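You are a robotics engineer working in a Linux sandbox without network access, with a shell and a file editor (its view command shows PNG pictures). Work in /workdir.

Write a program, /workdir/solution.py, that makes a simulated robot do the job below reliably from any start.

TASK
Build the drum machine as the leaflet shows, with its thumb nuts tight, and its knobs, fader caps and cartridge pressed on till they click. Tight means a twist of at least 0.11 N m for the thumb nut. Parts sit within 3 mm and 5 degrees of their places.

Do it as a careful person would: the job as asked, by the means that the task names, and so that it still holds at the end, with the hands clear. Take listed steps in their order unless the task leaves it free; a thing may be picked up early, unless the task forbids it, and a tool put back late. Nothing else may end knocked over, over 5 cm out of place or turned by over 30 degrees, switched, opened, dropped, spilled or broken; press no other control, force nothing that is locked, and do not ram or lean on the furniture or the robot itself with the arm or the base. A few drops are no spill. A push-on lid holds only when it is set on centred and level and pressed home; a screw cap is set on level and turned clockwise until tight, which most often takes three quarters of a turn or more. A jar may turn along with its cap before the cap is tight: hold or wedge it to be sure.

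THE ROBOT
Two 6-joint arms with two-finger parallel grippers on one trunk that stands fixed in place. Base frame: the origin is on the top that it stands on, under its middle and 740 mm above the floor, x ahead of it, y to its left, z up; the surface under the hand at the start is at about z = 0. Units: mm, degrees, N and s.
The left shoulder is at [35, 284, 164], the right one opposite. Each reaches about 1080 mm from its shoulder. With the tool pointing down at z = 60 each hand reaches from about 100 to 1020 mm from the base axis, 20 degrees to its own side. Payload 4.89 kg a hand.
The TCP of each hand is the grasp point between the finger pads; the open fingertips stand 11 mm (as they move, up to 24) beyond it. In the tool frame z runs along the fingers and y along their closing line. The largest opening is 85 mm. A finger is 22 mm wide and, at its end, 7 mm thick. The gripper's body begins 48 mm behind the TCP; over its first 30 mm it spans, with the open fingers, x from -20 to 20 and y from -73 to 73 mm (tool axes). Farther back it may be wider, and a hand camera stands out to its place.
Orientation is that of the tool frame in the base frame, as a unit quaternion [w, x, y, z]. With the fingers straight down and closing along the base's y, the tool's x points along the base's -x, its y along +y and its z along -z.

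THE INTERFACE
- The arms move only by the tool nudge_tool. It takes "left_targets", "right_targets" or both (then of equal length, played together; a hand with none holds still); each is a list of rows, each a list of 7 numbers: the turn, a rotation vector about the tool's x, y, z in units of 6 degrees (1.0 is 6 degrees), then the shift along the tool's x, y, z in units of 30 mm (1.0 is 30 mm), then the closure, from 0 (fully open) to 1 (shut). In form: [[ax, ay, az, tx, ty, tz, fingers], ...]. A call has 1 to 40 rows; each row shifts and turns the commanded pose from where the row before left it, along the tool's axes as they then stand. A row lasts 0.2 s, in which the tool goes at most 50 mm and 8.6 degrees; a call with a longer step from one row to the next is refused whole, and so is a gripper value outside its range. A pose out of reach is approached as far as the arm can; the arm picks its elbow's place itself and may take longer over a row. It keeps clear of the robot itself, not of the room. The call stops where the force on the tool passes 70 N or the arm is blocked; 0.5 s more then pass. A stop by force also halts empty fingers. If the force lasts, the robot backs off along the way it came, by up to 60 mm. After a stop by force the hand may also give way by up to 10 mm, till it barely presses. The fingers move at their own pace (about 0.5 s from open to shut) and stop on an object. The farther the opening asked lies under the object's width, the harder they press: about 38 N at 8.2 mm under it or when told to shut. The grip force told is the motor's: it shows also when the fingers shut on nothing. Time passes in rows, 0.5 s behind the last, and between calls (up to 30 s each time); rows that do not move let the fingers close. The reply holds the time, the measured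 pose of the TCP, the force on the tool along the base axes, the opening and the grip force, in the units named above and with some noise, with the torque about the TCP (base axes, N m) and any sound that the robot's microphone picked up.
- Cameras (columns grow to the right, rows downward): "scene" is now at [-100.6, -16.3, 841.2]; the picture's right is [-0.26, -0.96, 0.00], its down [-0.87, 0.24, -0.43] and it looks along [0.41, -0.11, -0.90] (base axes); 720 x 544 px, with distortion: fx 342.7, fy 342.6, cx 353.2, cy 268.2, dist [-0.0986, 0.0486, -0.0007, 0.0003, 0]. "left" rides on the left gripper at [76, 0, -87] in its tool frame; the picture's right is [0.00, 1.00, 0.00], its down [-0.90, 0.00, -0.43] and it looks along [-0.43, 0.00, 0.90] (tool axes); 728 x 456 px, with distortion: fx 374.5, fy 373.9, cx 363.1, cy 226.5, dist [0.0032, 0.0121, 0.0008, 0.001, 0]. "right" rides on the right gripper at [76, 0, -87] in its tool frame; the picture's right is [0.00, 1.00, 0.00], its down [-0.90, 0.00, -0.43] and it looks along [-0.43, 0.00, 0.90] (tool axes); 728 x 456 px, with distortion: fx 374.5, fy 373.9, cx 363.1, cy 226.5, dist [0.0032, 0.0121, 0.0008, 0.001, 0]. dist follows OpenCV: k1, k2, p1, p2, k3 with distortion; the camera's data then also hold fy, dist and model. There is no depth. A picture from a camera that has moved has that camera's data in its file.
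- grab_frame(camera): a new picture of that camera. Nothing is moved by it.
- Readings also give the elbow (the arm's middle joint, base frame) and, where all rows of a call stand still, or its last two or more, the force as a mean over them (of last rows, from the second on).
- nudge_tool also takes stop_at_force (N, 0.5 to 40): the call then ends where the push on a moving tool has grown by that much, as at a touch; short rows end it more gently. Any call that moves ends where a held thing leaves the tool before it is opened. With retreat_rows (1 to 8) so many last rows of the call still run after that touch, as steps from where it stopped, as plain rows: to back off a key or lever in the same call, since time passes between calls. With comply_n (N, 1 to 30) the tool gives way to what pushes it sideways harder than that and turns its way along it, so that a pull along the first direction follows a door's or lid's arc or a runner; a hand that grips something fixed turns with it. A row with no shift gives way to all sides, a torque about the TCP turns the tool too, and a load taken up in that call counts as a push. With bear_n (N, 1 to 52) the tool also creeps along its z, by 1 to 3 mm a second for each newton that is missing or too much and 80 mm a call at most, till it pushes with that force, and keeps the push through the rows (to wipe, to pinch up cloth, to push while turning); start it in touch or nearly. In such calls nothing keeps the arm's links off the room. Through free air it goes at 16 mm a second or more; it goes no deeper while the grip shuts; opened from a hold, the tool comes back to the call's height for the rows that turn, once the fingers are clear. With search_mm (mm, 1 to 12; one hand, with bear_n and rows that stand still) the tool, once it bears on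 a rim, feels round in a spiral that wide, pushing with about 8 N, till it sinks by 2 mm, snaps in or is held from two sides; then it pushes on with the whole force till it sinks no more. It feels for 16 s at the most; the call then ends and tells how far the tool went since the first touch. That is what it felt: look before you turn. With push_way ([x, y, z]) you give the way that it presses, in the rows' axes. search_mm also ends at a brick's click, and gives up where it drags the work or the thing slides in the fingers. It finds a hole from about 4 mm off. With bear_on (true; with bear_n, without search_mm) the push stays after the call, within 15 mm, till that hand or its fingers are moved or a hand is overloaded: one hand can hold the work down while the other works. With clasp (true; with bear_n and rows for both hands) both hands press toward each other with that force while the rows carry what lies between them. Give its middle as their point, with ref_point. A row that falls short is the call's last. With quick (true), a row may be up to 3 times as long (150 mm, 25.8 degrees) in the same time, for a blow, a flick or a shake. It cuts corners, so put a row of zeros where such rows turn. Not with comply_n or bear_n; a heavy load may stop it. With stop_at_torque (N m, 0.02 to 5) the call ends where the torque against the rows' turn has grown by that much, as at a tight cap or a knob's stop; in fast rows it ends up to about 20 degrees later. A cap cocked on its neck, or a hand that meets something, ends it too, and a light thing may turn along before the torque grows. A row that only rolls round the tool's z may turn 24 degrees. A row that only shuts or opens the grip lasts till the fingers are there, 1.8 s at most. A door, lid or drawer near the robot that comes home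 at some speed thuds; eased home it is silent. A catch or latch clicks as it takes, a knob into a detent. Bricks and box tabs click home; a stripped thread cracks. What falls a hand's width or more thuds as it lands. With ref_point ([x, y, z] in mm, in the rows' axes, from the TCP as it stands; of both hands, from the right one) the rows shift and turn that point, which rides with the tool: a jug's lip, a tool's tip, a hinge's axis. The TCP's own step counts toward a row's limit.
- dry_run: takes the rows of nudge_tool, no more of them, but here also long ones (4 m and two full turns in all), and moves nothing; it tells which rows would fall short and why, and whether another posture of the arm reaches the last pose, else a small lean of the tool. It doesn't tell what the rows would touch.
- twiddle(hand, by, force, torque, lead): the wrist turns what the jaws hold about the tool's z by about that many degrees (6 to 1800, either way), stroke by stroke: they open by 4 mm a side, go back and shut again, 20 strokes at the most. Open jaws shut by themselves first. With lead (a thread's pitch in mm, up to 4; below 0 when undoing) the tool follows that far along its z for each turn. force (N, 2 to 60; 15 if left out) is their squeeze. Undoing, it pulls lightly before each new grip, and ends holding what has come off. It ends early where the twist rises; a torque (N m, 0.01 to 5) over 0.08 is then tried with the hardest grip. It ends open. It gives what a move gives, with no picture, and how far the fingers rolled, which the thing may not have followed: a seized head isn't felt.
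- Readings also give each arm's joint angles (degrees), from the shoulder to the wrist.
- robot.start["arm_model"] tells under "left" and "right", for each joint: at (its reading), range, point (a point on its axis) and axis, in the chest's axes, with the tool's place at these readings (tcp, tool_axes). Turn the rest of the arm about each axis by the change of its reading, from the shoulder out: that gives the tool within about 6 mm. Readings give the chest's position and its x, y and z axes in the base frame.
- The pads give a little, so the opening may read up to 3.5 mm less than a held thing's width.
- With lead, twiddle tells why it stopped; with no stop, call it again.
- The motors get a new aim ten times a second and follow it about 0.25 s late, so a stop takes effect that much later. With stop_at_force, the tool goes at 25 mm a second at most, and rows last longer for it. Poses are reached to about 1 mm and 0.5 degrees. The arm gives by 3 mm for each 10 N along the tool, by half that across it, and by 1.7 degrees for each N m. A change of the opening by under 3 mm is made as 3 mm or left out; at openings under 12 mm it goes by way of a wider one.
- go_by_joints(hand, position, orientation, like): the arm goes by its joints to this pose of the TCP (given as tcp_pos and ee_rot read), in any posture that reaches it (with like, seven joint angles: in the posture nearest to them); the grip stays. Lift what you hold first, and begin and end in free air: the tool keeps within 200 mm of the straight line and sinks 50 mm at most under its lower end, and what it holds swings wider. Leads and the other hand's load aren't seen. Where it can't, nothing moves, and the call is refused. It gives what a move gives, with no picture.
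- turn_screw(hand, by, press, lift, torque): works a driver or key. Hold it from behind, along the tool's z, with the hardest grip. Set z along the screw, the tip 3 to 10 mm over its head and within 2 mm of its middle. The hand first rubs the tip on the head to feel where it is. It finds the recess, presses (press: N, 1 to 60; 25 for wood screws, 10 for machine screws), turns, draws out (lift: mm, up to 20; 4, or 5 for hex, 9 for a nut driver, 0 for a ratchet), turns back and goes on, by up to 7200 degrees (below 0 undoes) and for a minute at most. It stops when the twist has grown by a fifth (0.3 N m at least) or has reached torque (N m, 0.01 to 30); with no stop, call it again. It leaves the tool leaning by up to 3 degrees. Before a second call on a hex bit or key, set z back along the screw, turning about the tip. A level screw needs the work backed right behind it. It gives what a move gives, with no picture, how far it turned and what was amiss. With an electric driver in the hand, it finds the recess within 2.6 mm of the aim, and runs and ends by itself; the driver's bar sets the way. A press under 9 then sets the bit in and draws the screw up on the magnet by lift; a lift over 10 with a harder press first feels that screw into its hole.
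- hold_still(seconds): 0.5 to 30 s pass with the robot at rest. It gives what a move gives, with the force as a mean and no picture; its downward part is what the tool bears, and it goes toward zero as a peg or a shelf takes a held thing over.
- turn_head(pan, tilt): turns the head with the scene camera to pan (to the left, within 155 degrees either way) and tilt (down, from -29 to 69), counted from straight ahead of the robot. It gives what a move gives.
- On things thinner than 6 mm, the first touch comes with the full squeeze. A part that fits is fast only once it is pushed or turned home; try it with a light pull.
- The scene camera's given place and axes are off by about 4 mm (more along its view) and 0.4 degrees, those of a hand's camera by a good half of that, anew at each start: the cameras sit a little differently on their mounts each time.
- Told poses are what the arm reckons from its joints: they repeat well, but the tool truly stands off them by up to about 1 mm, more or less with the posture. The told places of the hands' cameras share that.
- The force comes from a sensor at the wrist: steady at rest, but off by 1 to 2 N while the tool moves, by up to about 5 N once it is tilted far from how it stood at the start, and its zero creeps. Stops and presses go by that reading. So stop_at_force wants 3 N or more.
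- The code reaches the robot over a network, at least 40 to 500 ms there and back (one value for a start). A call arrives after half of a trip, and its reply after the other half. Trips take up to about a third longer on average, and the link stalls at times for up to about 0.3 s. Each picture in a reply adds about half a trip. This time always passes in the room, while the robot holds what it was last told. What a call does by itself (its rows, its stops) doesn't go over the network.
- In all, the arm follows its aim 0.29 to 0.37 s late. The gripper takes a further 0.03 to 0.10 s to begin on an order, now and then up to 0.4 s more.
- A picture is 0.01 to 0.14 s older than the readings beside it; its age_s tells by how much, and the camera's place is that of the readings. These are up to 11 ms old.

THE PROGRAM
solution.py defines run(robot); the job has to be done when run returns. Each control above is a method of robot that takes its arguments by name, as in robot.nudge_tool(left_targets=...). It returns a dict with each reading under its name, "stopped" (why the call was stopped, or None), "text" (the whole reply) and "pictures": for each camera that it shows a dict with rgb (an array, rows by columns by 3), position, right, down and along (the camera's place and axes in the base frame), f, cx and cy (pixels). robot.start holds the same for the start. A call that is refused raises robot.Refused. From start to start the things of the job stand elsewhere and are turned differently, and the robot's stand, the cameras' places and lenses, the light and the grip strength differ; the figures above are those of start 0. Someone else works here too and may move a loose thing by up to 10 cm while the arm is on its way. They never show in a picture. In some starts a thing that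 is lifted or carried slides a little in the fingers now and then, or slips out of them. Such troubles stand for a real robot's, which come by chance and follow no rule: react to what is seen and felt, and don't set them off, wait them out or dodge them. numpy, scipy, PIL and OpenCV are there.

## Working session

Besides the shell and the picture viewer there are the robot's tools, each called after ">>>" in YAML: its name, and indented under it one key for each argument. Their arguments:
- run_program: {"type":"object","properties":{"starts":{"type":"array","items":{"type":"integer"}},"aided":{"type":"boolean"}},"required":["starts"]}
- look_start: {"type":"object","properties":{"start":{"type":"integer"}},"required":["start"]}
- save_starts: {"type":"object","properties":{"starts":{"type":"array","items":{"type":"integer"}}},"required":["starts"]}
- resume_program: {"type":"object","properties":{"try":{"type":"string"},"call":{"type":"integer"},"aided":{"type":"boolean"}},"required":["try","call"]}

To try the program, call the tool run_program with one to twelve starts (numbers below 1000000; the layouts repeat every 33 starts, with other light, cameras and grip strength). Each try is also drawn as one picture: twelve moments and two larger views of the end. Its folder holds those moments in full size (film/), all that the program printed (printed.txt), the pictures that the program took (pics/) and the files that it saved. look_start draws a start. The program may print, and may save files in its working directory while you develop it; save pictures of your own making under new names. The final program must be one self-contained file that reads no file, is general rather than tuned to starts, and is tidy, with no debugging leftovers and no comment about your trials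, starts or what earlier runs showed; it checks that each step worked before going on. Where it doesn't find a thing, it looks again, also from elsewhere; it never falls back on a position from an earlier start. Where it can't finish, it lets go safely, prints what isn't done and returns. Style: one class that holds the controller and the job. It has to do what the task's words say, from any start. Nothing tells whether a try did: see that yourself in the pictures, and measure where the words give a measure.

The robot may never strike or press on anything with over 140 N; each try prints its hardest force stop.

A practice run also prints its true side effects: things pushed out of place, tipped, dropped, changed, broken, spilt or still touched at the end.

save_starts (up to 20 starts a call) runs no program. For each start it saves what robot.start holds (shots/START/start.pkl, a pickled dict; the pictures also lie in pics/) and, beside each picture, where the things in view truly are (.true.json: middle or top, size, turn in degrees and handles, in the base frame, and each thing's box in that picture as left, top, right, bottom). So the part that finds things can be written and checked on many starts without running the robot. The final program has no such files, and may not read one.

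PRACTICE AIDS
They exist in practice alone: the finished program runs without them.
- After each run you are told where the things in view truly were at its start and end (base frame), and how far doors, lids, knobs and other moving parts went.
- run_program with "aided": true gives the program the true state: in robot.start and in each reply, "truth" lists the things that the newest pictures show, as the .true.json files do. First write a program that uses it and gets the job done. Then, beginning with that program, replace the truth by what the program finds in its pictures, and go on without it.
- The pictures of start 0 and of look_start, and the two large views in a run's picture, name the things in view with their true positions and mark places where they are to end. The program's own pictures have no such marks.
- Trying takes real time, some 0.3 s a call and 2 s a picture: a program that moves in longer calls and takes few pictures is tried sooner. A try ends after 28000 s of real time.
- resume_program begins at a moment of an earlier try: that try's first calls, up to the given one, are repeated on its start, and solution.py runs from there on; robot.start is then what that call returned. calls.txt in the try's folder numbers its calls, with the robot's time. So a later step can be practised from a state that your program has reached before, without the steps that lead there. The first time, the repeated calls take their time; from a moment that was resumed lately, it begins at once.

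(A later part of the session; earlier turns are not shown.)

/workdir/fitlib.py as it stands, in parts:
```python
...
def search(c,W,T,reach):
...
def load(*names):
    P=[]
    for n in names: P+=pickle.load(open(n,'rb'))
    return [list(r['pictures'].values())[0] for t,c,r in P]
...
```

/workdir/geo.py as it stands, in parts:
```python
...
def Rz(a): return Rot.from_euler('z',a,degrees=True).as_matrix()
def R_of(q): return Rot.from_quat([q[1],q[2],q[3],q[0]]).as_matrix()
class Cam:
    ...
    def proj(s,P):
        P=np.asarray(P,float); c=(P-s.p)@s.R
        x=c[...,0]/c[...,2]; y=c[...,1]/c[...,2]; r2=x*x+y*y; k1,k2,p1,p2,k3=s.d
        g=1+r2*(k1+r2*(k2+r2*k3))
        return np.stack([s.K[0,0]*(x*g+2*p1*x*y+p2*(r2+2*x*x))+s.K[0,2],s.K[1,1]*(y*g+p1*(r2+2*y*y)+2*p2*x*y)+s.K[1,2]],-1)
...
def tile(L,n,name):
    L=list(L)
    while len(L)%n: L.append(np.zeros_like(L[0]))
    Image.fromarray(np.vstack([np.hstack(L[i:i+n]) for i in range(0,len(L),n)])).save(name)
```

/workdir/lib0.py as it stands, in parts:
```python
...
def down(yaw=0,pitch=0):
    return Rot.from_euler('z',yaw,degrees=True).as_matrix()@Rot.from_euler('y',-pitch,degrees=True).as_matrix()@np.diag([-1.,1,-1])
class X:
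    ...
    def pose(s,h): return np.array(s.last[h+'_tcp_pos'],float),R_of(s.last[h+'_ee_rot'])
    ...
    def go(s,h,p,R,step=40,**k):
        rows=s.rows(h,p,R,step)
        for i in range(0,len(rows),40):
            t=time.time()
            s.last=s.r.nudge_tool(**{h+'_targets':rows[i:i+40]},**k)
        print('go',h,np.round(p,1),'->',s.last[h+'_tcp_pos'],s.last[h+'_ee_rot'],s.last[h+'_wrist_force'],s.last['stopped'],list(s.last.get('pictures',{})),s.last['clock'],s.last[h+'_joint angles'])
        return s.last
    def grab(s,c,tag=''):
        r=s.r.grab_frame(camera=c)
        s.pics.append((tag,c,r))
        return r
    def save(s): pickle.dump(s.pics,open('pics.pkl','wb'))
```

View /workdir/view/a.png

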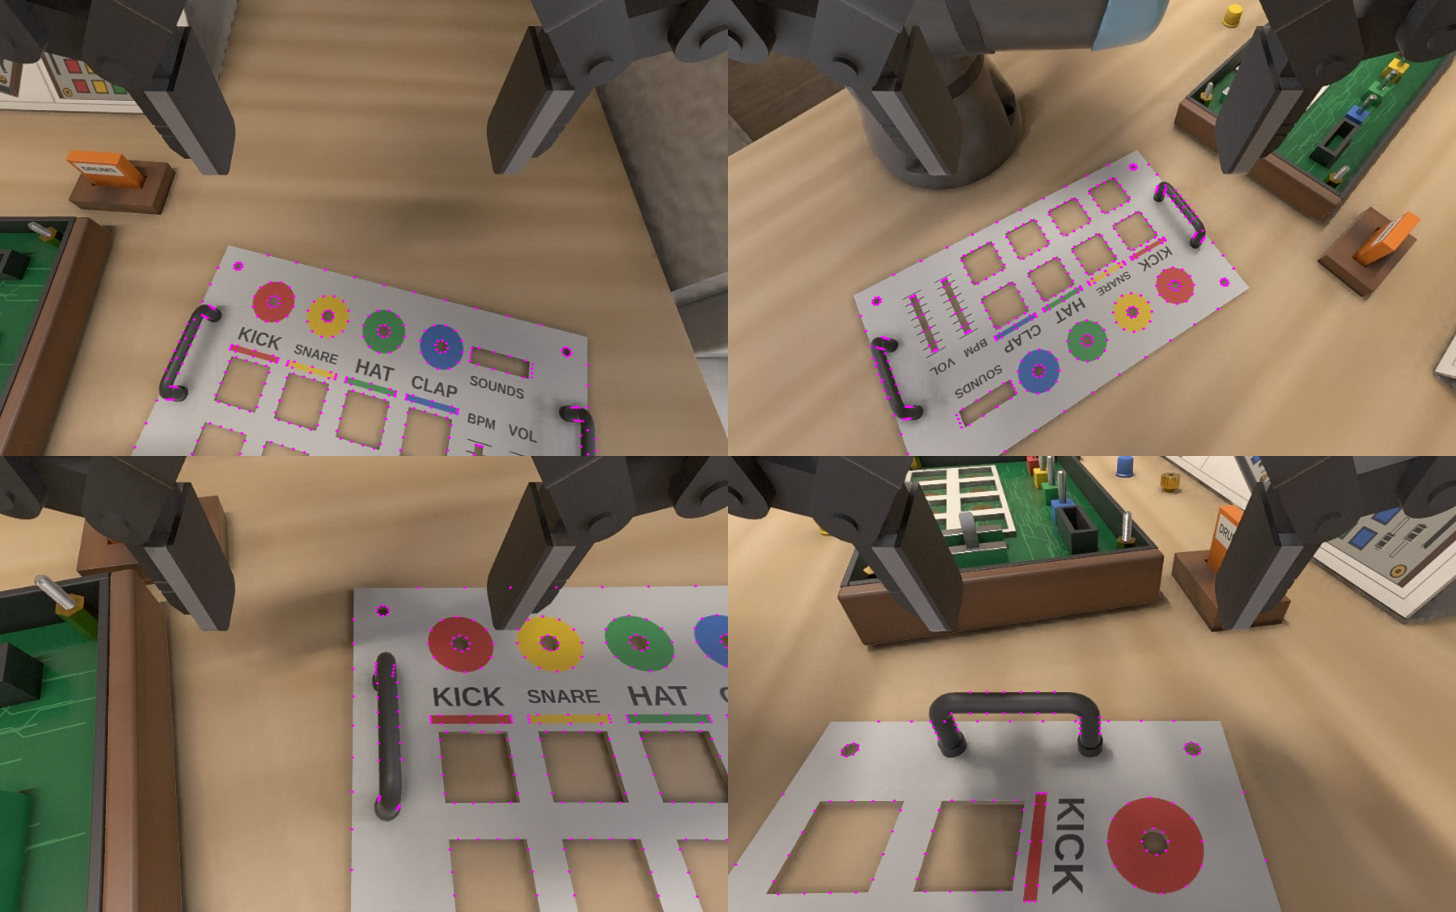

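View /workdir/view/b.png

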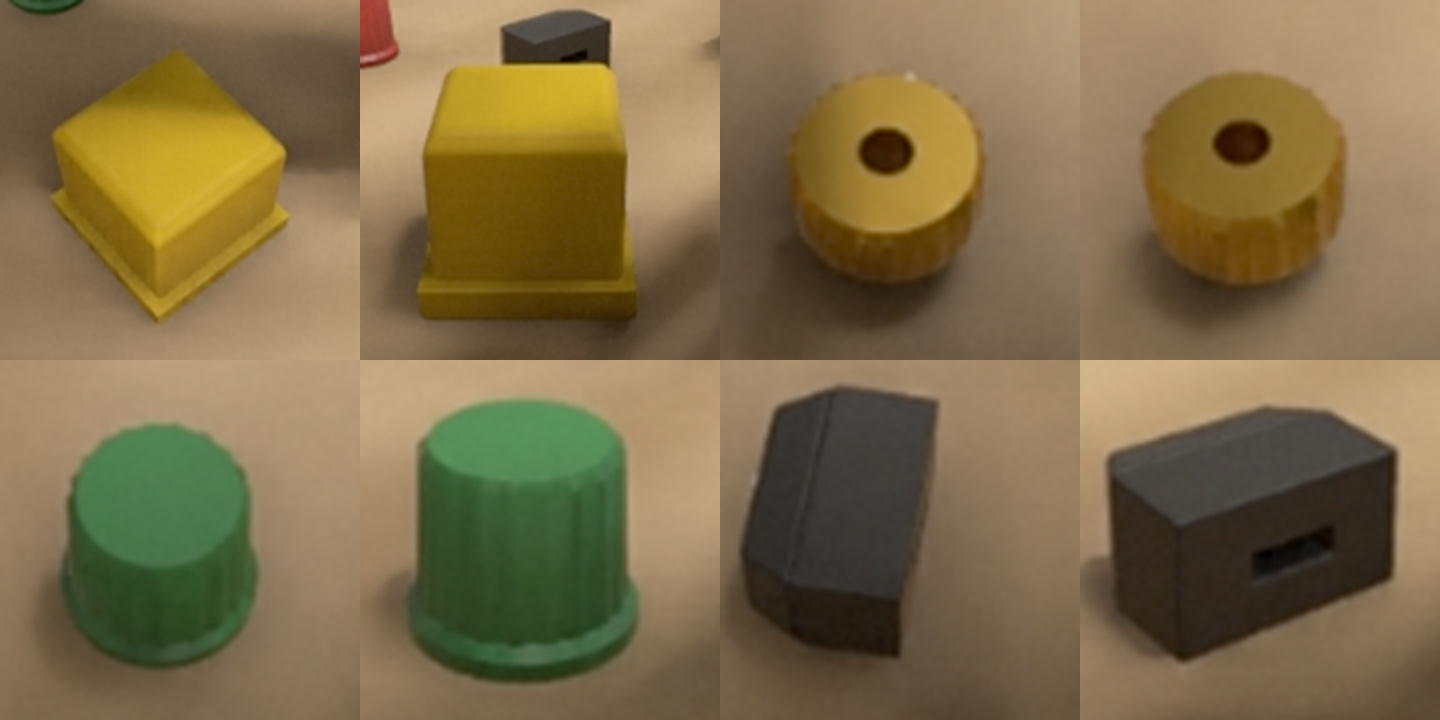

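```bash
cd /workdir
cat > m4.py <<'EOF'
from fitlib import *
A=load('runs/004_start3/pics.pkl','runs/005_start3/pics.pkl')
def box(hx,hy,z0,z1,tx=None,ty=None):
    tx=tx or hx;ty=ty or hy
    return np.array([(a*hx,b*hy,z0) for a in(-1,1) for b in (-1,1)]+[(a*tx,b*ty,z1) for a in(-1,1) for b in (-1,1)],float)
def cone(r0,r1,z0,z1,n=32):
    a=np.arange(n)*2*np.pi/n;c=np.c_[np.cos(a),np.sin(a)]
    return np.vstack([np.c_[c*r0,np.full(n,z0)],np.c_[c*r1,np.full(n,z1)]])
def sil(c,pieces,step=3):
    U=[c.proj(p).astype(np.float32) for p in pieces];H=[cv2.convexHull(u,returnPoints=False)[:,0] for u in U];out=[]
    for k,(u,h) in enumerate(zip(U,H)):
        for i,j in zip(h,np.roll(h,-1)):
            n=max(1,int(np.linalg.norm(u[i]-u[j])/step))
            for t in (np.arange(n)+.5)/n:
                q=u[i]*(1-t)+u[j]*t
                if all(cv2.pointPolygonTest(U[m][H[m]],(float(q[0]),float(q[1])),True)<-.01 for m in range(len(U)) if m!=k): out.append((k,i,j,t))
    return out
def pts(pieces,S):
    a=np.array([pieces[k][i] for k,i,j,t in S]);b=np.array([pieces[k][j] for k,i,j,t in S]);t=np.array([s[3] for s in S])[:,None]
    return a*(1-t)+b*t,(b-a)/np.linalg.norm(b-a,axis=1)[:,None]
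def fit(ix,model,d0,pose,fx,R0=np.eye(3),zmin=-1):
    keys=list(d0);nk=len(keys);x=np.r_[list(d0.values()),pose,np.zeros(3*len(ix))];x0=x.copy();cams=[Cam(A[i],fx) for i in ix]
    def P(x,v): return [p@Rz(x[nk+2]).T+[x[nk],x[nk+1],0]+x[nk+3+3*v:nk+6+3*v] for p in model(dict(zip(keys,x)))]
    for reach in (10,7,5,4,3,2,2):
        obs=[]
        for v,c in enumerate(cams):
            S=sil(c,P(x,v));w,t=pts(P(x,v),S);q,n,ok=search(c,w,t,reach);obs.append((S,q,n,ok&(w[:,2]>zmin)))
        def f(x): return np.concatenate([((c.proj(pts(P(x,v),S)[0])-q)*n).sum(1)[ok] for v,(c,(S,q,n,ok)) in enumerate(zip(cams,obs))]+[(x-x0)[:nk]*(.3 if reach<6 else 10),x[nk+3:]*.5])
        r=f(x);J=np.stack([(f(x+1e-4*e)-r)/1e-4 for e in np.eye(len(x))],1)
        for k in range(4):
            r=f(x);w=1/(1+(r/(reach*.25))**2);w[-(nk+3*len(ix)):]=1
            x=x-np.linalg.solve(J.T@(J*w[:,None])+1e-3*np.eye(len(x)),J.T@(w*r))
    print({k:round(float(v),2) for k,v in zip(keys,x)},x[nk:].round(1),np.median(abs(f(x))))
    out=[]
    for v,c in list(enumerate(cams))[-3:]:
        uv=c.proj(pts(P(x,v),sil(c,P(x,v)))[0]);m=uv.mean(0).astype(int);r=int(abs(uv-m).max()+10)
        im=cv2.resize(np.pad(c.rgb,((r,r),(r,r),(0,0)))[m[1]:m[1]+2*r,m[0]:m[0]+2*r],(260,260),interpolation=cv2.INTER_CUBIC)
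        for u in ((uv-m+r+.5)*130/r-.5): cv2.circle(im,(int(u[0]*16),int(u[1]*16)),10,(255,0,255),-1,cv2.LINE_AA,4)
        out.append(im[::-1,::-1])
    return out
if __name__=='__main__':
    L=[];fl=np.zeros(6);fr=np.array([-0.09,0.24,-1.63,-0.02,-0.27,0.31])
    L+=fit([20,21,59,60,61],lambda d:[box(d['f'],d['f'],d['z0'],d['hf']),np.vstack([box(d['b'],d['b'],3,d['h']-2,d['t'],d['t']),box(d['t']-1.5,d['t']-1.5,3,d['h'])])],dict(z0=0,f=16,hf=4,b=14.5,t=14.5,h=30),[377,152,-50],fl)
    L+=fit([21,63,64,62][:3],lambda d:[cone(d['r'],d['r'],d['z0'],d['h'])],dict(r=10,z0=4,h=15),[219,174,0],fl)
    L+=fit([20,22,65,66,67],lambda d:[cone(d['f'],d['f'],d['z0'],d['hf']),cone(d['b'],d['t'],2,d['h'])],dict(z0=0,f=10,hf=2,b=9,t=8,h=18),[438,180,0],fl)
    def cap(d): return [(np.vstack([box(d['l'],d['w'],0,d['s']),box(d['tl'],d['tw'],0,d['h'])])-[0,0,8])@np.array([[1,0,0],[0,0,-1],[0,1,0]])+[0,0,d['z0']]]
    L+=fit([20,22,68,69,70],cap,dict(l=11,w=6,s=11,tl=8,tw=4.5,h=16,z0=6),[421,90,-98],fl)
    L+=fit([9,17,19,48,49,50],lambda d:[box(d['l'],d['w'],d['z0'],d['h'])],dict(l=21,w=5,z0=15,h=48),[457,-260,-92],fr,zmin=22)
    L+=fit([9,17,19,48,49,50],lambda d:[box(d['l'],d['w'],d['z0'],d['h'])],dict(l=35,w=20,z0=0,h=16),[457,-260,-92],fr)
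    tile(L,6,'view/a.png')
EOF
python3 m4.py
```

```text
{'z0': -0.22, 'f': 15.85, 'hf': 5.0, 'b': 13.77, 't': 13.73, 'h': 28.68} [ 3.772e+02  1.533e+02 -5.000e+01 -8.000e-01  1.000e-01 -9.000e-01
 -6.000e-01  3.000e-01 -1.000e-01 -3.000e-01  2.000e-01  0.000e+00
  1.200e+00 -5.000e-01  4.000e-01  5.000e-01 -1.000e-01  3.000e-01] 0.13938068423565642
{'r': 9.54, 'z0': 2.81, 'h': 15.27} [ 2.196e+02  1.759e+02 -1.017e+02  1.000e-01 -5.000e-01  1.000e-01
  4.000e-01 -7.000e-01 -1.100e+00 -5.000e-01  1.200e+00  7.000e-01] 0.3161624011654221
{'z0': -0.47, 'f': 10.5, 'hf': 1.62, 'b': 9.49, 't': 8.86, 'h': 16.72} [ 4.380e+02  1.810e+02 -2.401e+02 -1.100e+00 -0.000e+00 -6.000e-01
 -9.000e-01  0.000e+00  1.000e-01 -3.000e-01  1.000e-01 -2.000e-01
  1.600e+00 -1.000e-01 -4.000e-01  7.000e-01  0.000e+00  3.000e-01] 0.13593318018111583
{'l': 11.94, 'w': 6.82, 's': 10.65, 'tl': 8.83, 'tw': 5.73, 'h': 16.71, 'z0': 5.97} [ 4.243e+02  9.190e+01 -9.970e+01 -7.000e-01  1.000e-01 -2.000e-01
 -8.000e-01  2.000e-01 -1.000e-01 -8.000e-01  1.000e-01  1.000e-01
  1.100e+00 -3.000e-01 -1.000e-01  1.100e+00 -2.000e-01  3.000e-01] 0.08378560625276155
{'l': 20.23, 'w': 7.13, 'z0': 15.0, 'h': 48.9} [ 4.540e+02 -2.573e+02 -9.420e+01 -1.500e+00  1.500e+00 -2.000e-01
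  0.000e+00 -0.000e+00  0.000e+00 -3.000e-01  3.000e-01 -0.000e+00
 -7.000e-01  8.000e-01 -0.000e+00  1.100e+00 -0.000e+00 -1.000e-01
  1.400e+00 -2.500e+00  6.000e-01] 0.43944940511316727
{'l': 35.65, 'w': 22.93, 'z0': 0.48, 'h': 15.08} [ 4.625e+02 -2.581e+02 -9.460e+01 -8.000e-01  2.400e+00 -4.100e+00
  1.000e-01  3.000e-01  1.700e+00  2.000e+00  8.000e-01  2.000e+00
  2.000e-01 -4.100e+00 -9.000e-01  2.000e+00 -1.000e-01  8.000e-01
 -3.500e+00  8.000e-01  4.000e-01] 0.14420862874949741
```

View /workdir/view/a.png

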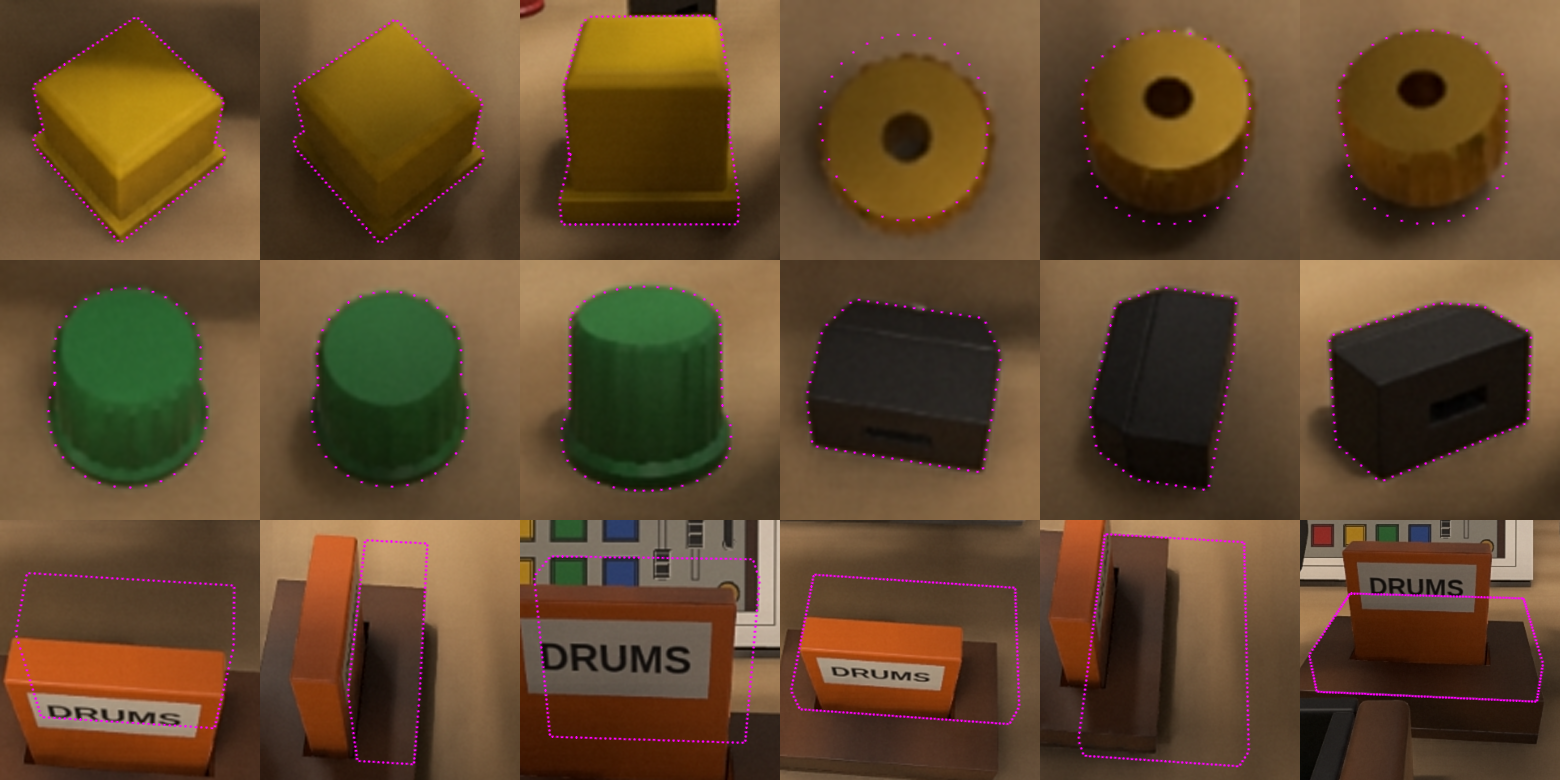

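```bash
cd /workdir; cat > m5.py <<'EOF'
from m4 import *
L=[];fl=np.array([0,0,-1,0,0,0.]);fr=np.array([-0.09,0.24,-1.63,-0.02,-0.27,0.31])
L+=fit([21,63,64],lambda d:[cone(d['r'],d['r'],d['z0'],d['h'])],dict(r=10,z0=6,h=15),[219,175,0],fl)
L+=fit([6,4,7,47],lambda d:[cone(d['r'],d['r'],d['z0'],d['h'])],dict(r=10,z0=6,h=15),[493,-53,0],fr)
L+=fit([9,17,19,48,49,50],lambda d:[box(d['l'],d['w'],d['z0'],d['h'])],dict(l=21,w=5,z0=15,h=48),[443,-258,-94],fr,zmin=22)
L+=fit([9,17,19,48,49,50],lambda d:[box(d['l'],d['w'],d['z0'],d['h'])],dict(l=35,w=20,z0=0,h=16),[443,-258,-94],fr)
tile(L,6,'view/a.png')
EOF
python3 m5.py
cat lib0.py > solution.py; cat >> solution.py <<'EOF'
def run(robot):
    x=X(robot)
    def reach(h,p,R):
        p0,R0=x.pose(h)
        mid=np.array([p[0],p[1],130.])
        rv=Rot.from_matrix(R0.T@R).as_rotvec(degrees=True)
        rows=[list(rv/6)+[0,0,0,0],[0,0,0]+list(R.T@(mid-p0)/30)+[0],[0,0,0]+list(R.T@(np.array(p)-mid)/30)+[0]]
        r=robot.dry_run(**{h+'_targets':[[float(v) for v in q] for q in rows]})
        return r['text']
    x.go('left',[400,300,300],down())
    x.go('right',[400,-200,200],down()); x.go('right',[330,-100,130],down())
    print(reach('right',[300,-100,25],down()))
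    for p in ([75,0,25],[60,60,25],[0,110,25],[20,-100,25],[110,0,25],[120,-250,25],[170,-270,25],[60,-210,25],[230,-420,60],[240,-380,60],[260,-420,60],[240,-550,60],[60,-840,30],[110,-570,30]):
        for yaw in (0,60,120,180,-60):
            print(p,yaw,reach('right',p,down(yaw))[:150])
    x.go('right',[250,-150,130],down(90));x.go('right',[200,-150,130],down(150)); x.grab('right','mast')
    x.go('right',[280,-50,200],down(170)); x.grab('right','mast')
    x.go('right',[200,-20,100],down(170)); x.grab('right','mast')
    x.go('right',[250,-150,130],down(90));x.go('right',[130,-170,100],down(110)); x.grab('right','mast')
    x.grab('scene')
    x.save()
EOF
```

```text
{'r': 9.19, 'z0': 6.07, 'h': 15.7} [221.7 183.1  13.7   0.4   0.4   0.   -0.   -0.4   0.3  -0.4  -0.   -0. ] 0.8229540380622931
{'r': 15.67, 'z0': 3.84, 'h': 16.23} [ 4.901e+02 -5.450e+01 -9.210e+01  0.000e+00 -0.000e+00  0.000e+00
  5.000e-01 -2.000e-01 -0.000e+00  0.000e+00 -0.000e+00  0.000e+00
 -5.000e-01  3.000e-01 -4.000e-01] 0.5838922577735384
{'l': 19.79, 'w': 4.82, 'z0': 15.0, 'h': 48.82} [ 4.402e+02 -2.548e+02 -9.460e+01  1.100e+00  4.000e-01 -3.000e-01
  5.000e-01  2.000e-01 -0.000e+00  8.000e-01  1.000e-01  3.000e-01
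  6.000e-01  2.000e-01 -4.000e-01  8.000e-01  4.000e-01 -6.000e-01
 -3.700e+00 -1.300e+00  1.300e+00] 0.10539762524755567
{'l': 34.38, 'w': 21.72, 'z0': -4.78, 'h': 17.48} [ 4.426e+02 -2.553e+02 -9.450e+01 -2.000e-01  7.000e-01 -6.000e-01
 -2.400e+00 -1.700e+00  5.200e+00 -2.300e+00  1.000e-01 -8.000e-01
  2.400e+00  3.000e-01 -1.100e+00 -1.500e+00  5.000e-01 -1.900e+00
  4.000e+00  3.000e-01 -2.000e+00] 0.10213143145315591
```

View /workdir/view/a.png

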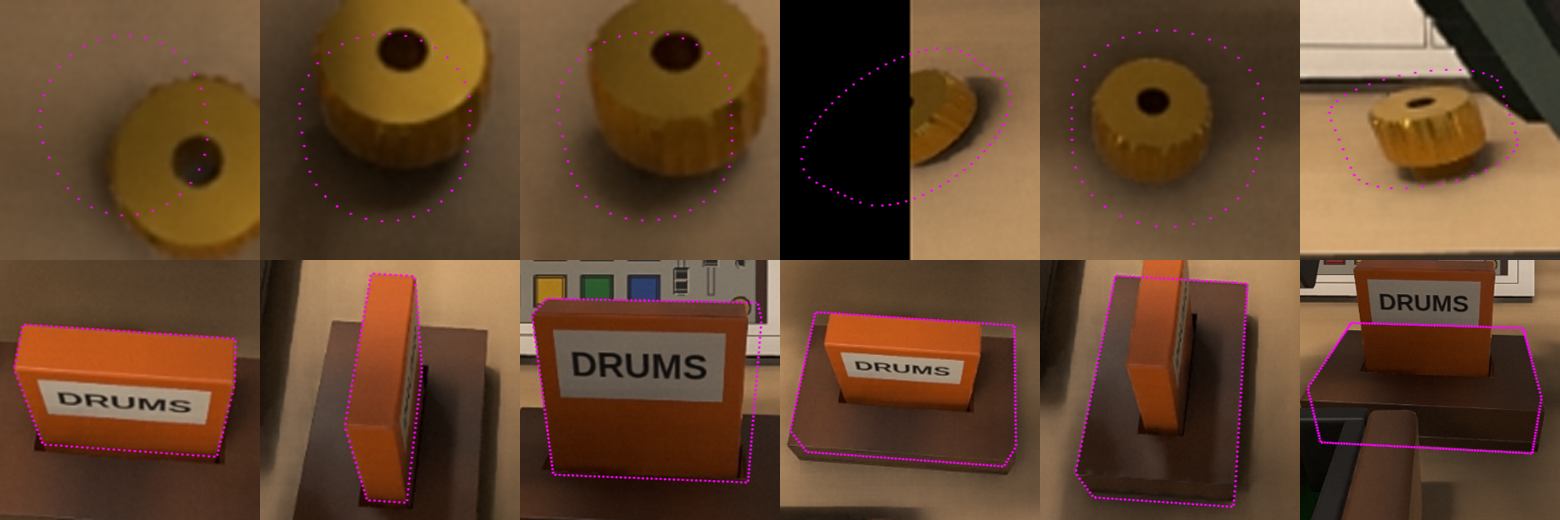

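>>> run_program:
  starts: [3]
  aided: true

```text
start 3: the program ran to its end; ended at 28 s after 85 calls; force stops 0; side effects: none; picture: runs/006_start3/film.png
truly, at the start (base frame, mm): drum machine case middle [313.0, -100.0, 25.0], turned -90.0 degrees; red pad middle [83.0, 139.0, 15.0], turned -63.0 degrees; red pad middle [290.0, 144.0, 15.0], turned -115.0 degrees; yellow pad middle [291.0, 201.0, 15.0], turned -86.0 degrees; yellow pad middle [377.0, 152.0, 15.0], turned -50.0 degrees; green pad middle [148.0, 217.0, 15.0], turned 28.0 degrees; green pad middle [244.0, 312.0, 15.0], turned 70.0 degrees; blue pad middle [456.0, 300.0, 15.0], turned -104.0 degrees; blue pad middle [531.0, 155.0, 15.0], turned 169.0 degrees; top panel middle [267.0, -469.0, 18.0], turned -105.0 degrees; thumb nut middle [493.0, -53.0, 8.0], turned 119.0 degrees; thumb nut middle [577.0, 231.0, 8.0], turned 163.0 degrees; thumb nut middle [219.0, 174.0, 8.0], turned -37.0 degrees; thumb nut middle [154.0, 136.0, 8.0], turned 99.0 degrees; red knob middle [474.0, 111.0, 9.0], turned 49.0 degrees; yellow knob middle [180.0, -76.0, 9.0], turned 121.0 degrees
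truly, at the end (base frame, mm): drum machine case middle [313.0, -100.0, 25.0], turned -90.0 degrees; red pad middle [83.0, 139.0, 15.0], turned -63.0 degrees; red pad middle [290.0, 144.0, 15.0], turned -115.0 degrees; yellow pad middle [291.0, 201.0, 15.0], turned -86.0 degrees; yellow pad middle [377.0, 152.0, 15.0], turned -50.0 degrees; green pad middle [148.0, 217.0, 15.0], turned 28.0 degrees; green pad middle [244.0, 312.0, 15.0], turned 70.0 degrees; blue pad middle [456.0, 300.0, 15.0], turned -104.0 degrees; blue pad middle [531.0, 155.0, 15.0], turned 169.0 degrees; top panel middle [267.0, -469.0, 18.0], turned -105.0 degrees; thumb nut middle [493.0, -53.0, 8.0], turned 119.0 degrees; thumb nut middle [577.0, 231.0, 8.0], turned 163.0 degrees; thumb nut middle [219.0, 174.0, 8.0], turned -37.0 degrees; thumb nut middle [154.0, 136.0, 8.0], turned 99.0 degrees; red knob middle [474.0, 111.0, 9.0], turned 49.0 degrees; yellow knob middle [180.0, -76.0, 9.0], turned 121.0 degrees
nother posture of the arm reach
[60, -840, 30] 60 right hand would fall short: row 2, 3 (row 2: the arm would meet the robot's body; short by 551.0 mm and 0.0 degrees; another posture of the arm reach
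[60, -840, 30] 120 right hand would fall short: row 2, 3 (row 2: the arm would meet the robot's body; short by 510.0 mm and 0.0 degrees; another posture of the arm reach
[60, -840, 30] 180 right hand would fall short: row 2, 3 (row 2: joint 6 at its end (1 is at the shoulder); short by 605.0 mm and 0.0 degrees; another posture of the arm
[60, -840, 30] -60 right hand would fall short: row 2, 3 (row 2: the arm would meet the robot's body; short by 521.0 mm and 0.0 degrees; another posture of the arm reach
[110, -570, 30] 0 right hand would fall short: row 2, 3 (row 2: the arm would meet the robot's body; short by 292.0 mm and 0.0 degrees; no clear posture reaches the las
[110, -570, 30] 60 right hand would fall short: row 2, 3 (row 2: the arm would meet the robot's body; short by 294.0 mm and 0.0 degrees; no clear posture reaches the las
[110, -570, 30] 120 right hand would fall short: row 2, 3 (row 2: the arm would meet the robot's body; short by 278.0 mm and 0.0 degrees; no clear posture reaches the las
[110, -570, 30] 180 right hand would fall short: row 2, 3 (row 2: joint 6 at its end (1 is at the shoulder); short by 328.0 mm and 0.0 degrees; no clear posture reaches t
[110, -570, 30] -60 right hand would fall short: row 2, 3 (row 2: the arm would meet the robot's body; short by 278.0 mm and 0.0 degrees; no clear posture reaches the las
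go right [ 250 -150  130] -> [250.2, -150.0, 130.0] [0.001, -0.707, 0.707, 0.001] [-0.2, -0.2, 0.1] None [] 17.4 [30.9, -19.1, 0.0, 138.8, 119.7, 89.9, -59.1]
go right [ 200 -150  130] -> [199.7, -149.7, 129.1] [-0.001, 0.965, -0.262, 0.0] [0.3, 0.3, 0.0] None [] 19.7 [36.5, -24.4, 0.0, 141.8, 117.5, 90.0, -113.1]
go right [280 -50 200] -> [279.3, -49.8, 200.2] [0.002, 0.996, -0.086, 0.002] [-0.2, 0.2, -0.2] None [] 21.4 [41.5, -7.5, 0.0, 118.9, 111.4, 90.4, -128.6]
go right [200 -20 100] -> [200.0, -19.6, 100.8] [0.001, 0.996, -0.087, 0.0] [0.1, 0.1, 0.5] None [] 23.2 [52.3, -0.3, 0.0, 129.2, 128.8, 90.0, -117.7]
go right [ 250 -150  130] -> [250.1, -150.1, 128.8] [-0.001, 0.707, -0.707, -0.004] [-0.5, -0.2, 0.1] None [] 26.3 [30.5, -19.2, 0.0, 138.9, 119.7, 89.5, -59.5]
go right [ 130 -170  100] -> [129.6, -170.3, 99.7] [0.0, 0.819, -0.574, 0.001] [0.0, 0.6, 0.3] None [] 27.8 [43.5, -31.9, 0.0, 149.7, 117.9, 90.2, -66.5]
```

```bash
cd /workdir
sed -n 3,76p runs/006_start3/printed.txt | sed 's/right hand would fall short://; s/the arm would meet//;s/ and 0.0 degrees//' | cut -c1-110 | awk 'NR<2 || (NR-2)%5<5' | grep -v "^\[60, -840\|^\[110, -570"; python3 -c "
from fitlib import *
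A=load('runs/006_start3/pics.pkl')
tile([(255*(a['rgb'][::-1,::-1]/255.)**.7).astype(np.uint8) for a in A[:4]],2,'view/a.png')"
```

```text
go right [ 330 -100  130] -> [330.4, -99.7, 129.6] [0.0, -0.001, 1.0, 0.0] [0.0, -0.1, 0.1] None [] 5.4 [31.2,
every row is in reach
[75, 0, 25] 0  row 2, 3 (row 2:  the robot's body; short by 10.0 mm; no clear posture reaches the last
[75, 0, 25] 60  row 3 (row 3:  the robot's body; short by 77.0 mm; no clear posture reaches the last po
[75, 0, 25] 120  row 3 (row 3:  the robot's body; short by 79.0 mm; no clear posture reaches the last po
[75, 0, 25] 180 every row is in reach
[75, 0, 25] -60  row 3 (row 3:  the robot's body; short by 79.0 mm; no clear posture reaches the last po
[60, 60, 25] 0  row 3 (row 3:  the robot's body; short by 35.0 mm; no clear posture reaches the last po
[60, 60, 25] 60  row 3 (row 3:  the robot's body; short by 37.0 mm; no clear posture reaches the last po
[60, 60, 25] 120  row 3 (row 3:  the robot's body; short by 79.0 mm; no clear posture reaches the last po
[60, 60, 25] 180  row 3 (row 3:  the robot's body; short by 35.0 mm; no clear posture reaches the last po
[60, 60, 25] -60  row 3 (row 3:  the robot's body; short by 79.0 mm; no clear posture reaches the last po
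[0, 110, 25] 0  row 2, 3 (row 2:  the robot's body; short by 14.0 mm; no clear posture reaches the last
[0, 110, 25] 60  row 2, 3 (row 2:  the robot's body; short by 53.0 mm; no clear posture reaches the last
[0, 110, 25] 120  row 2, 3 (row 2:  the robot's body; short by 14.0 mm; no clear posture reaches the last
[0, 110, 25] 180  row 2, 3 (row 2:  the robot's body; short by 14.0 mm; no clear posture reaches the last
[0, 110, 25] -60  row 2, 3 (row 2:  the robot's body; short by 14.0 mm; no clear posture reaches the last
[20, -100, 25] 0  row 3 (row 3:  the robot's body; short by 35.0 mm; no clear posture reaches the last po
[20, -100, 25] 60 every row is in reach
[20, -100, 25] 120 every row is in reach
[20, -100, 25] 180  row 3 (row 3:  the robot's body; short by 35.0 mm; no clear posture reaches the last po
[20, -100, 25] -60  row 2, 3 (row 2:  the robot's body; short by 10.0 mm; no clear posture reaches the last
[110, 0, 25] 0 every row is in reach
[110, 0, 25] 60 every row is in reach
[110, 0, 25] 120 every row is in reach
[110, 0, 25] 180 every row is in reach
[110, 0, 25] -60 every row is in reach
[120, -250, 25] 0  row 2, 3 (row 2:  the robot's body; short by 26.0 mm; no clear posture reaches the last
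[120, -250, 25] 60  row 2, 3 (row 2:  the robot's body; short by 11.0 mm; no clear posture reaches the last
[120, -250, 25] 120  row 2, 3 (row 2:  the robot's body; short by 38.0 mm; no clear posture reaches the last
[120, -250, 25] 180  row 2, 3 (row 2:  the robot's body; short by 5.0 mm; no clear posture reaches the last 
[120, -250, 25] -60  row 2, 3 (row 2:  the robot's body; short by 38.0 mm; no clear posture reaches the last
[170, -270, 25] 0  row 2, 3 (row 2:  the robot's body; short by 22.0 mm; no clear posture reaches the last
[170, -270, 25] 60  row 2, 3 (row 2:  the robot's body; short by 12.0 mm; another posture of the arm reache
[170, -270, 25] 120  row 2, 3 (row 2:  the robot's body; short by 26.0 mm; no clear posture reaches the last
[170, -270, 25] 180  row 3 (row 3:  the robot's body; short by 102.0 mm; no clear posture reaches the last p
[170, -270, 25] -60  row 2, 3 (row 2:  the robot's body; short by 26.0 mm; no clear posture reaches the last
[60, -210, 25] 0  row 3 (row 3:  the robot's body; short by 41.0 mm; no clear posture reaches the last po
[60, -210, 25] 60  row 3 (row 3:  the robot's body; short by 99.0 mm; no clear posture reaches the last po
[60, -210, 25] 120  row 3 (row 3:  the robot's body; short by 41.0 mm; no clear posture reaches the last po
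[60, -210, 25] 180  row 3 (row 3:  the robot's body; short by 41.0 mm; no clear posture reaches the last po
[60, -210, 25] -60  row 3 (row 3:  the robot's body; short by 41.0 mm; no clear posture reaches the last po
[230, -420, 60] 0  row 2, 3 (row 2:  the robot's body; short by 73.0 mm; no clear posture reaches the last
[230, -420, 60] 60  row 2, 3 (row 2:  the robot's body; short by 87.0 mm; no clear posture reaches the last
[230, -420, 60] 120  row 2, 3 (row 2:  the robot's body; short by 41.0 mm; no clear posture reaches the last
[230, -420, 60] 180  row 2, 3 (row 2: joint 6 at its end (1 is at the shoulder); short by 157.0 mm; no clear p
[230, -420, 60] -60  row 2, 3 (row 2:  the robot's body; short by 58.0 mm; no clear posture reaches the last
[240, -380, 60] 0  row 2, 3 (row 2:  the robot's body; short by 37.0 mm; no clear posture reaches the last
[240, -380, 60] 60  row 2, 3 (row 2:  the robot's body; short by 49.0 mm; no clear posture reaches the last
[240, -380, 60] 120  row 2, 3 (row 2:  the robot's body; short by 3.0 mm; no clear posture reaches the last 
[240, -380, 60] 180  row 2, 3 (row 2: joint 6 at its end (1 is at the shoulder); short by 115.0 mm; no clear p
[240, -380, 60] -60  row 2, 3 (row 2:  the robot's body; short by 20.0 mm; no clear posture reaches the last
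[260, -420, 60] 0  row 2, 3 (row 2:  the robot's body; short by 7.0 mm; no clear posture reaches the last 
[260, -420, 60] 60  row 2, 3 (row 2:  the robot's body; short by 42.0 mm; no clear posture reaches the last
[260, -420, 60] 120  row 2, 3 (row 2:  the robot's body; short by 7.0 mm; no clear posture reaches the last 
[260, -420, 60] 180  row 2, 3 (row 2: joint 6 at its end (1 is at the shoulder); short by 154.0 mm; no clear p
[260, -420, 60] -60  row 2, 3 (row 2:  the robot's body; short by 16.0 mm; no clear posture reaches the last
[240, -550, 60] 0  row 2, 3 (row 2:  the robot's body; short by 129.0 mm; another posture of the arm reach
[240, -550, 60] 60  row 2, 3 (row 2:  the robot's body; short by 159.0 mm; another posture of the arm reach
[240, -550, 60] 120  row 2, 3 (row 2:  the robot's body; short by 129.0 mm; another posture of the arm reach
[240, -550, 60] 180  row 2, 3 (row 2: joint 6 at its end (1 is at the shoulder); short by 287.0 mm; another po
[240, -550, 60] -60  row 2, 3 (row 2:  the robot's body; short by 133.0 mm; no clear posture reaches the las
go right [ 250 -150  130] -> [250.2, -150.0, 130.0] [0.001, -0.707, 0.707, 0.001] [-0.2, -0.2, 0.1] None [] 17
go right [ 200 -150  130] -> [199.7, -149.7, 129.1] [-0.001, 0.965, -0.262, 0.0] [0.3, 0.3, 0.0] None [] 19.7 
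```

View /workdir/view/a.png

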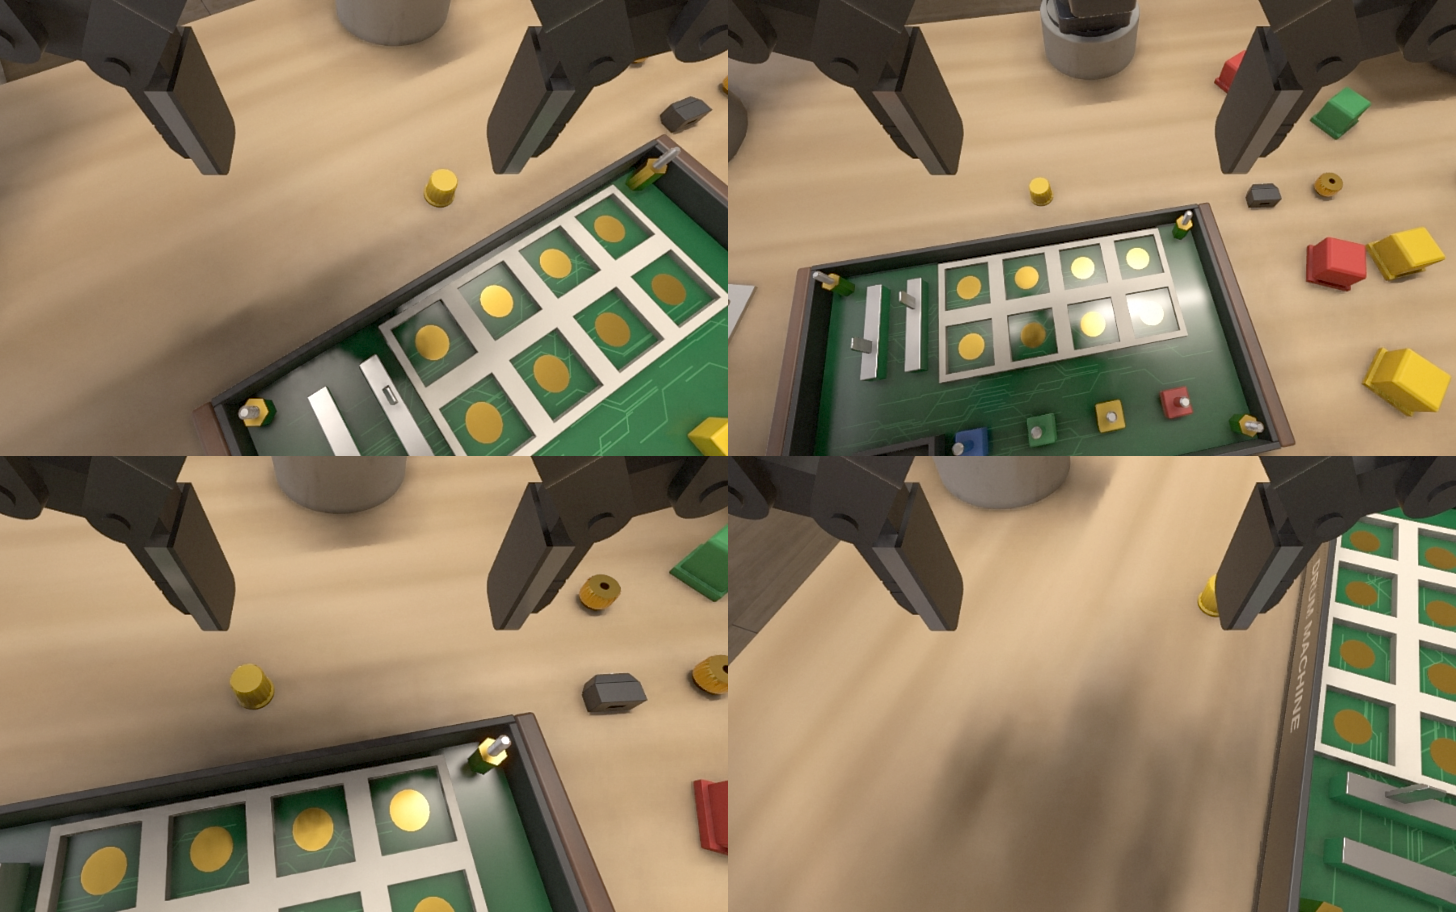

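```bash
cd /workdir
python3 -c "
from geo import *
M=[];ims=[]
for s in range(33):
    st=pickle.load(open(f'shots/{s}/start.pkl','rb'))
    for h in ('left','right'):
        c=Cam(st['pictures'][h]);R=R_of(st[h+'_ee_rot'])
        Rm=R.T@c.R
        M.append(np.r_[R.T@(c.p-st[h+'_tcp_pos']),Rot.from_matrix(Rm@np.array([[0,-.9026,-.4305],[1,0,0],[0,-.4305,.9026]]).T).as_rotvec(degrees=True),c.K[0,0],c.K[0,2],c.K[1,2]])
        if h=='left' and s<8: ims.append(cv2.resize((255*(c.rgb[270:456,100:260]/255.)**.5).astype(np.uint8),None,fx=2.4,fy=2.4,interpolation=cv2.INTER_CUBIC))
M=np.array(M);np.set_printoptions(suppress=True,precision=2)
print(M[:10]);print(M[::2].mean(0),M[::2].std(0));print(M[1::2].mean(0),M[1::2].std(0))
tile(ims,4,'view/a.png')
"
```

```text
[[ 75.2   -0.78 -88.    -0.17  -0.02  -0.01 374.5  363.1  226.5 ]
 [ 76.5   -0.35 -87.9   -0.13  -0.03   0.05 374.5  363.1  226.5 ]
 [ 74.9    0.4  -87.8    0.02   0.02   0.01 374.5  363.1  226.5 ]
 [ 75.2   -0.85 -87.6   -0.     0.08  -0.02 374.5  363.1  226.5 ]
 [ 75.3    0.7  -87.8    0.03   0.07   0.02 374.5  363.1  226.5 ]
 [ 74.93  -0.3  -87.45   0.08   0.11   0.   374.5  363.1  226.5 ]
 [ 76.52  -0.2  -87.85  -0.07  -0.03   0.02 374.5  363.1  226.5 ]
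 [ 75.47   0.48 -87.65  -0.09  -0.02   0.05 374.5  363.1  226.5 ]
 [ 76.5   -0.9  -87.9    0.04  -0.03   0.05 374.5  363.1  226.5 ]
 [ 76.7    0.5  -87.8    0.03  -0.03   0.05 374.5  363.1  226.5 ]]
[ 75.8   -0.12 -87.85  -0.01   0.01  -0.01 374.5  363.1  226.5 ] [0.64 0.71 0.16 0.06 0.04 0.06 0.   0.   0.  ]
[ 75.77   0.03 -87.63  -0.01   0.01   0.   374.5  363.1  226.5 ] [0.51 0.51 0.21 0.05 0.05 0.05 0.   0.   0.  ]
```

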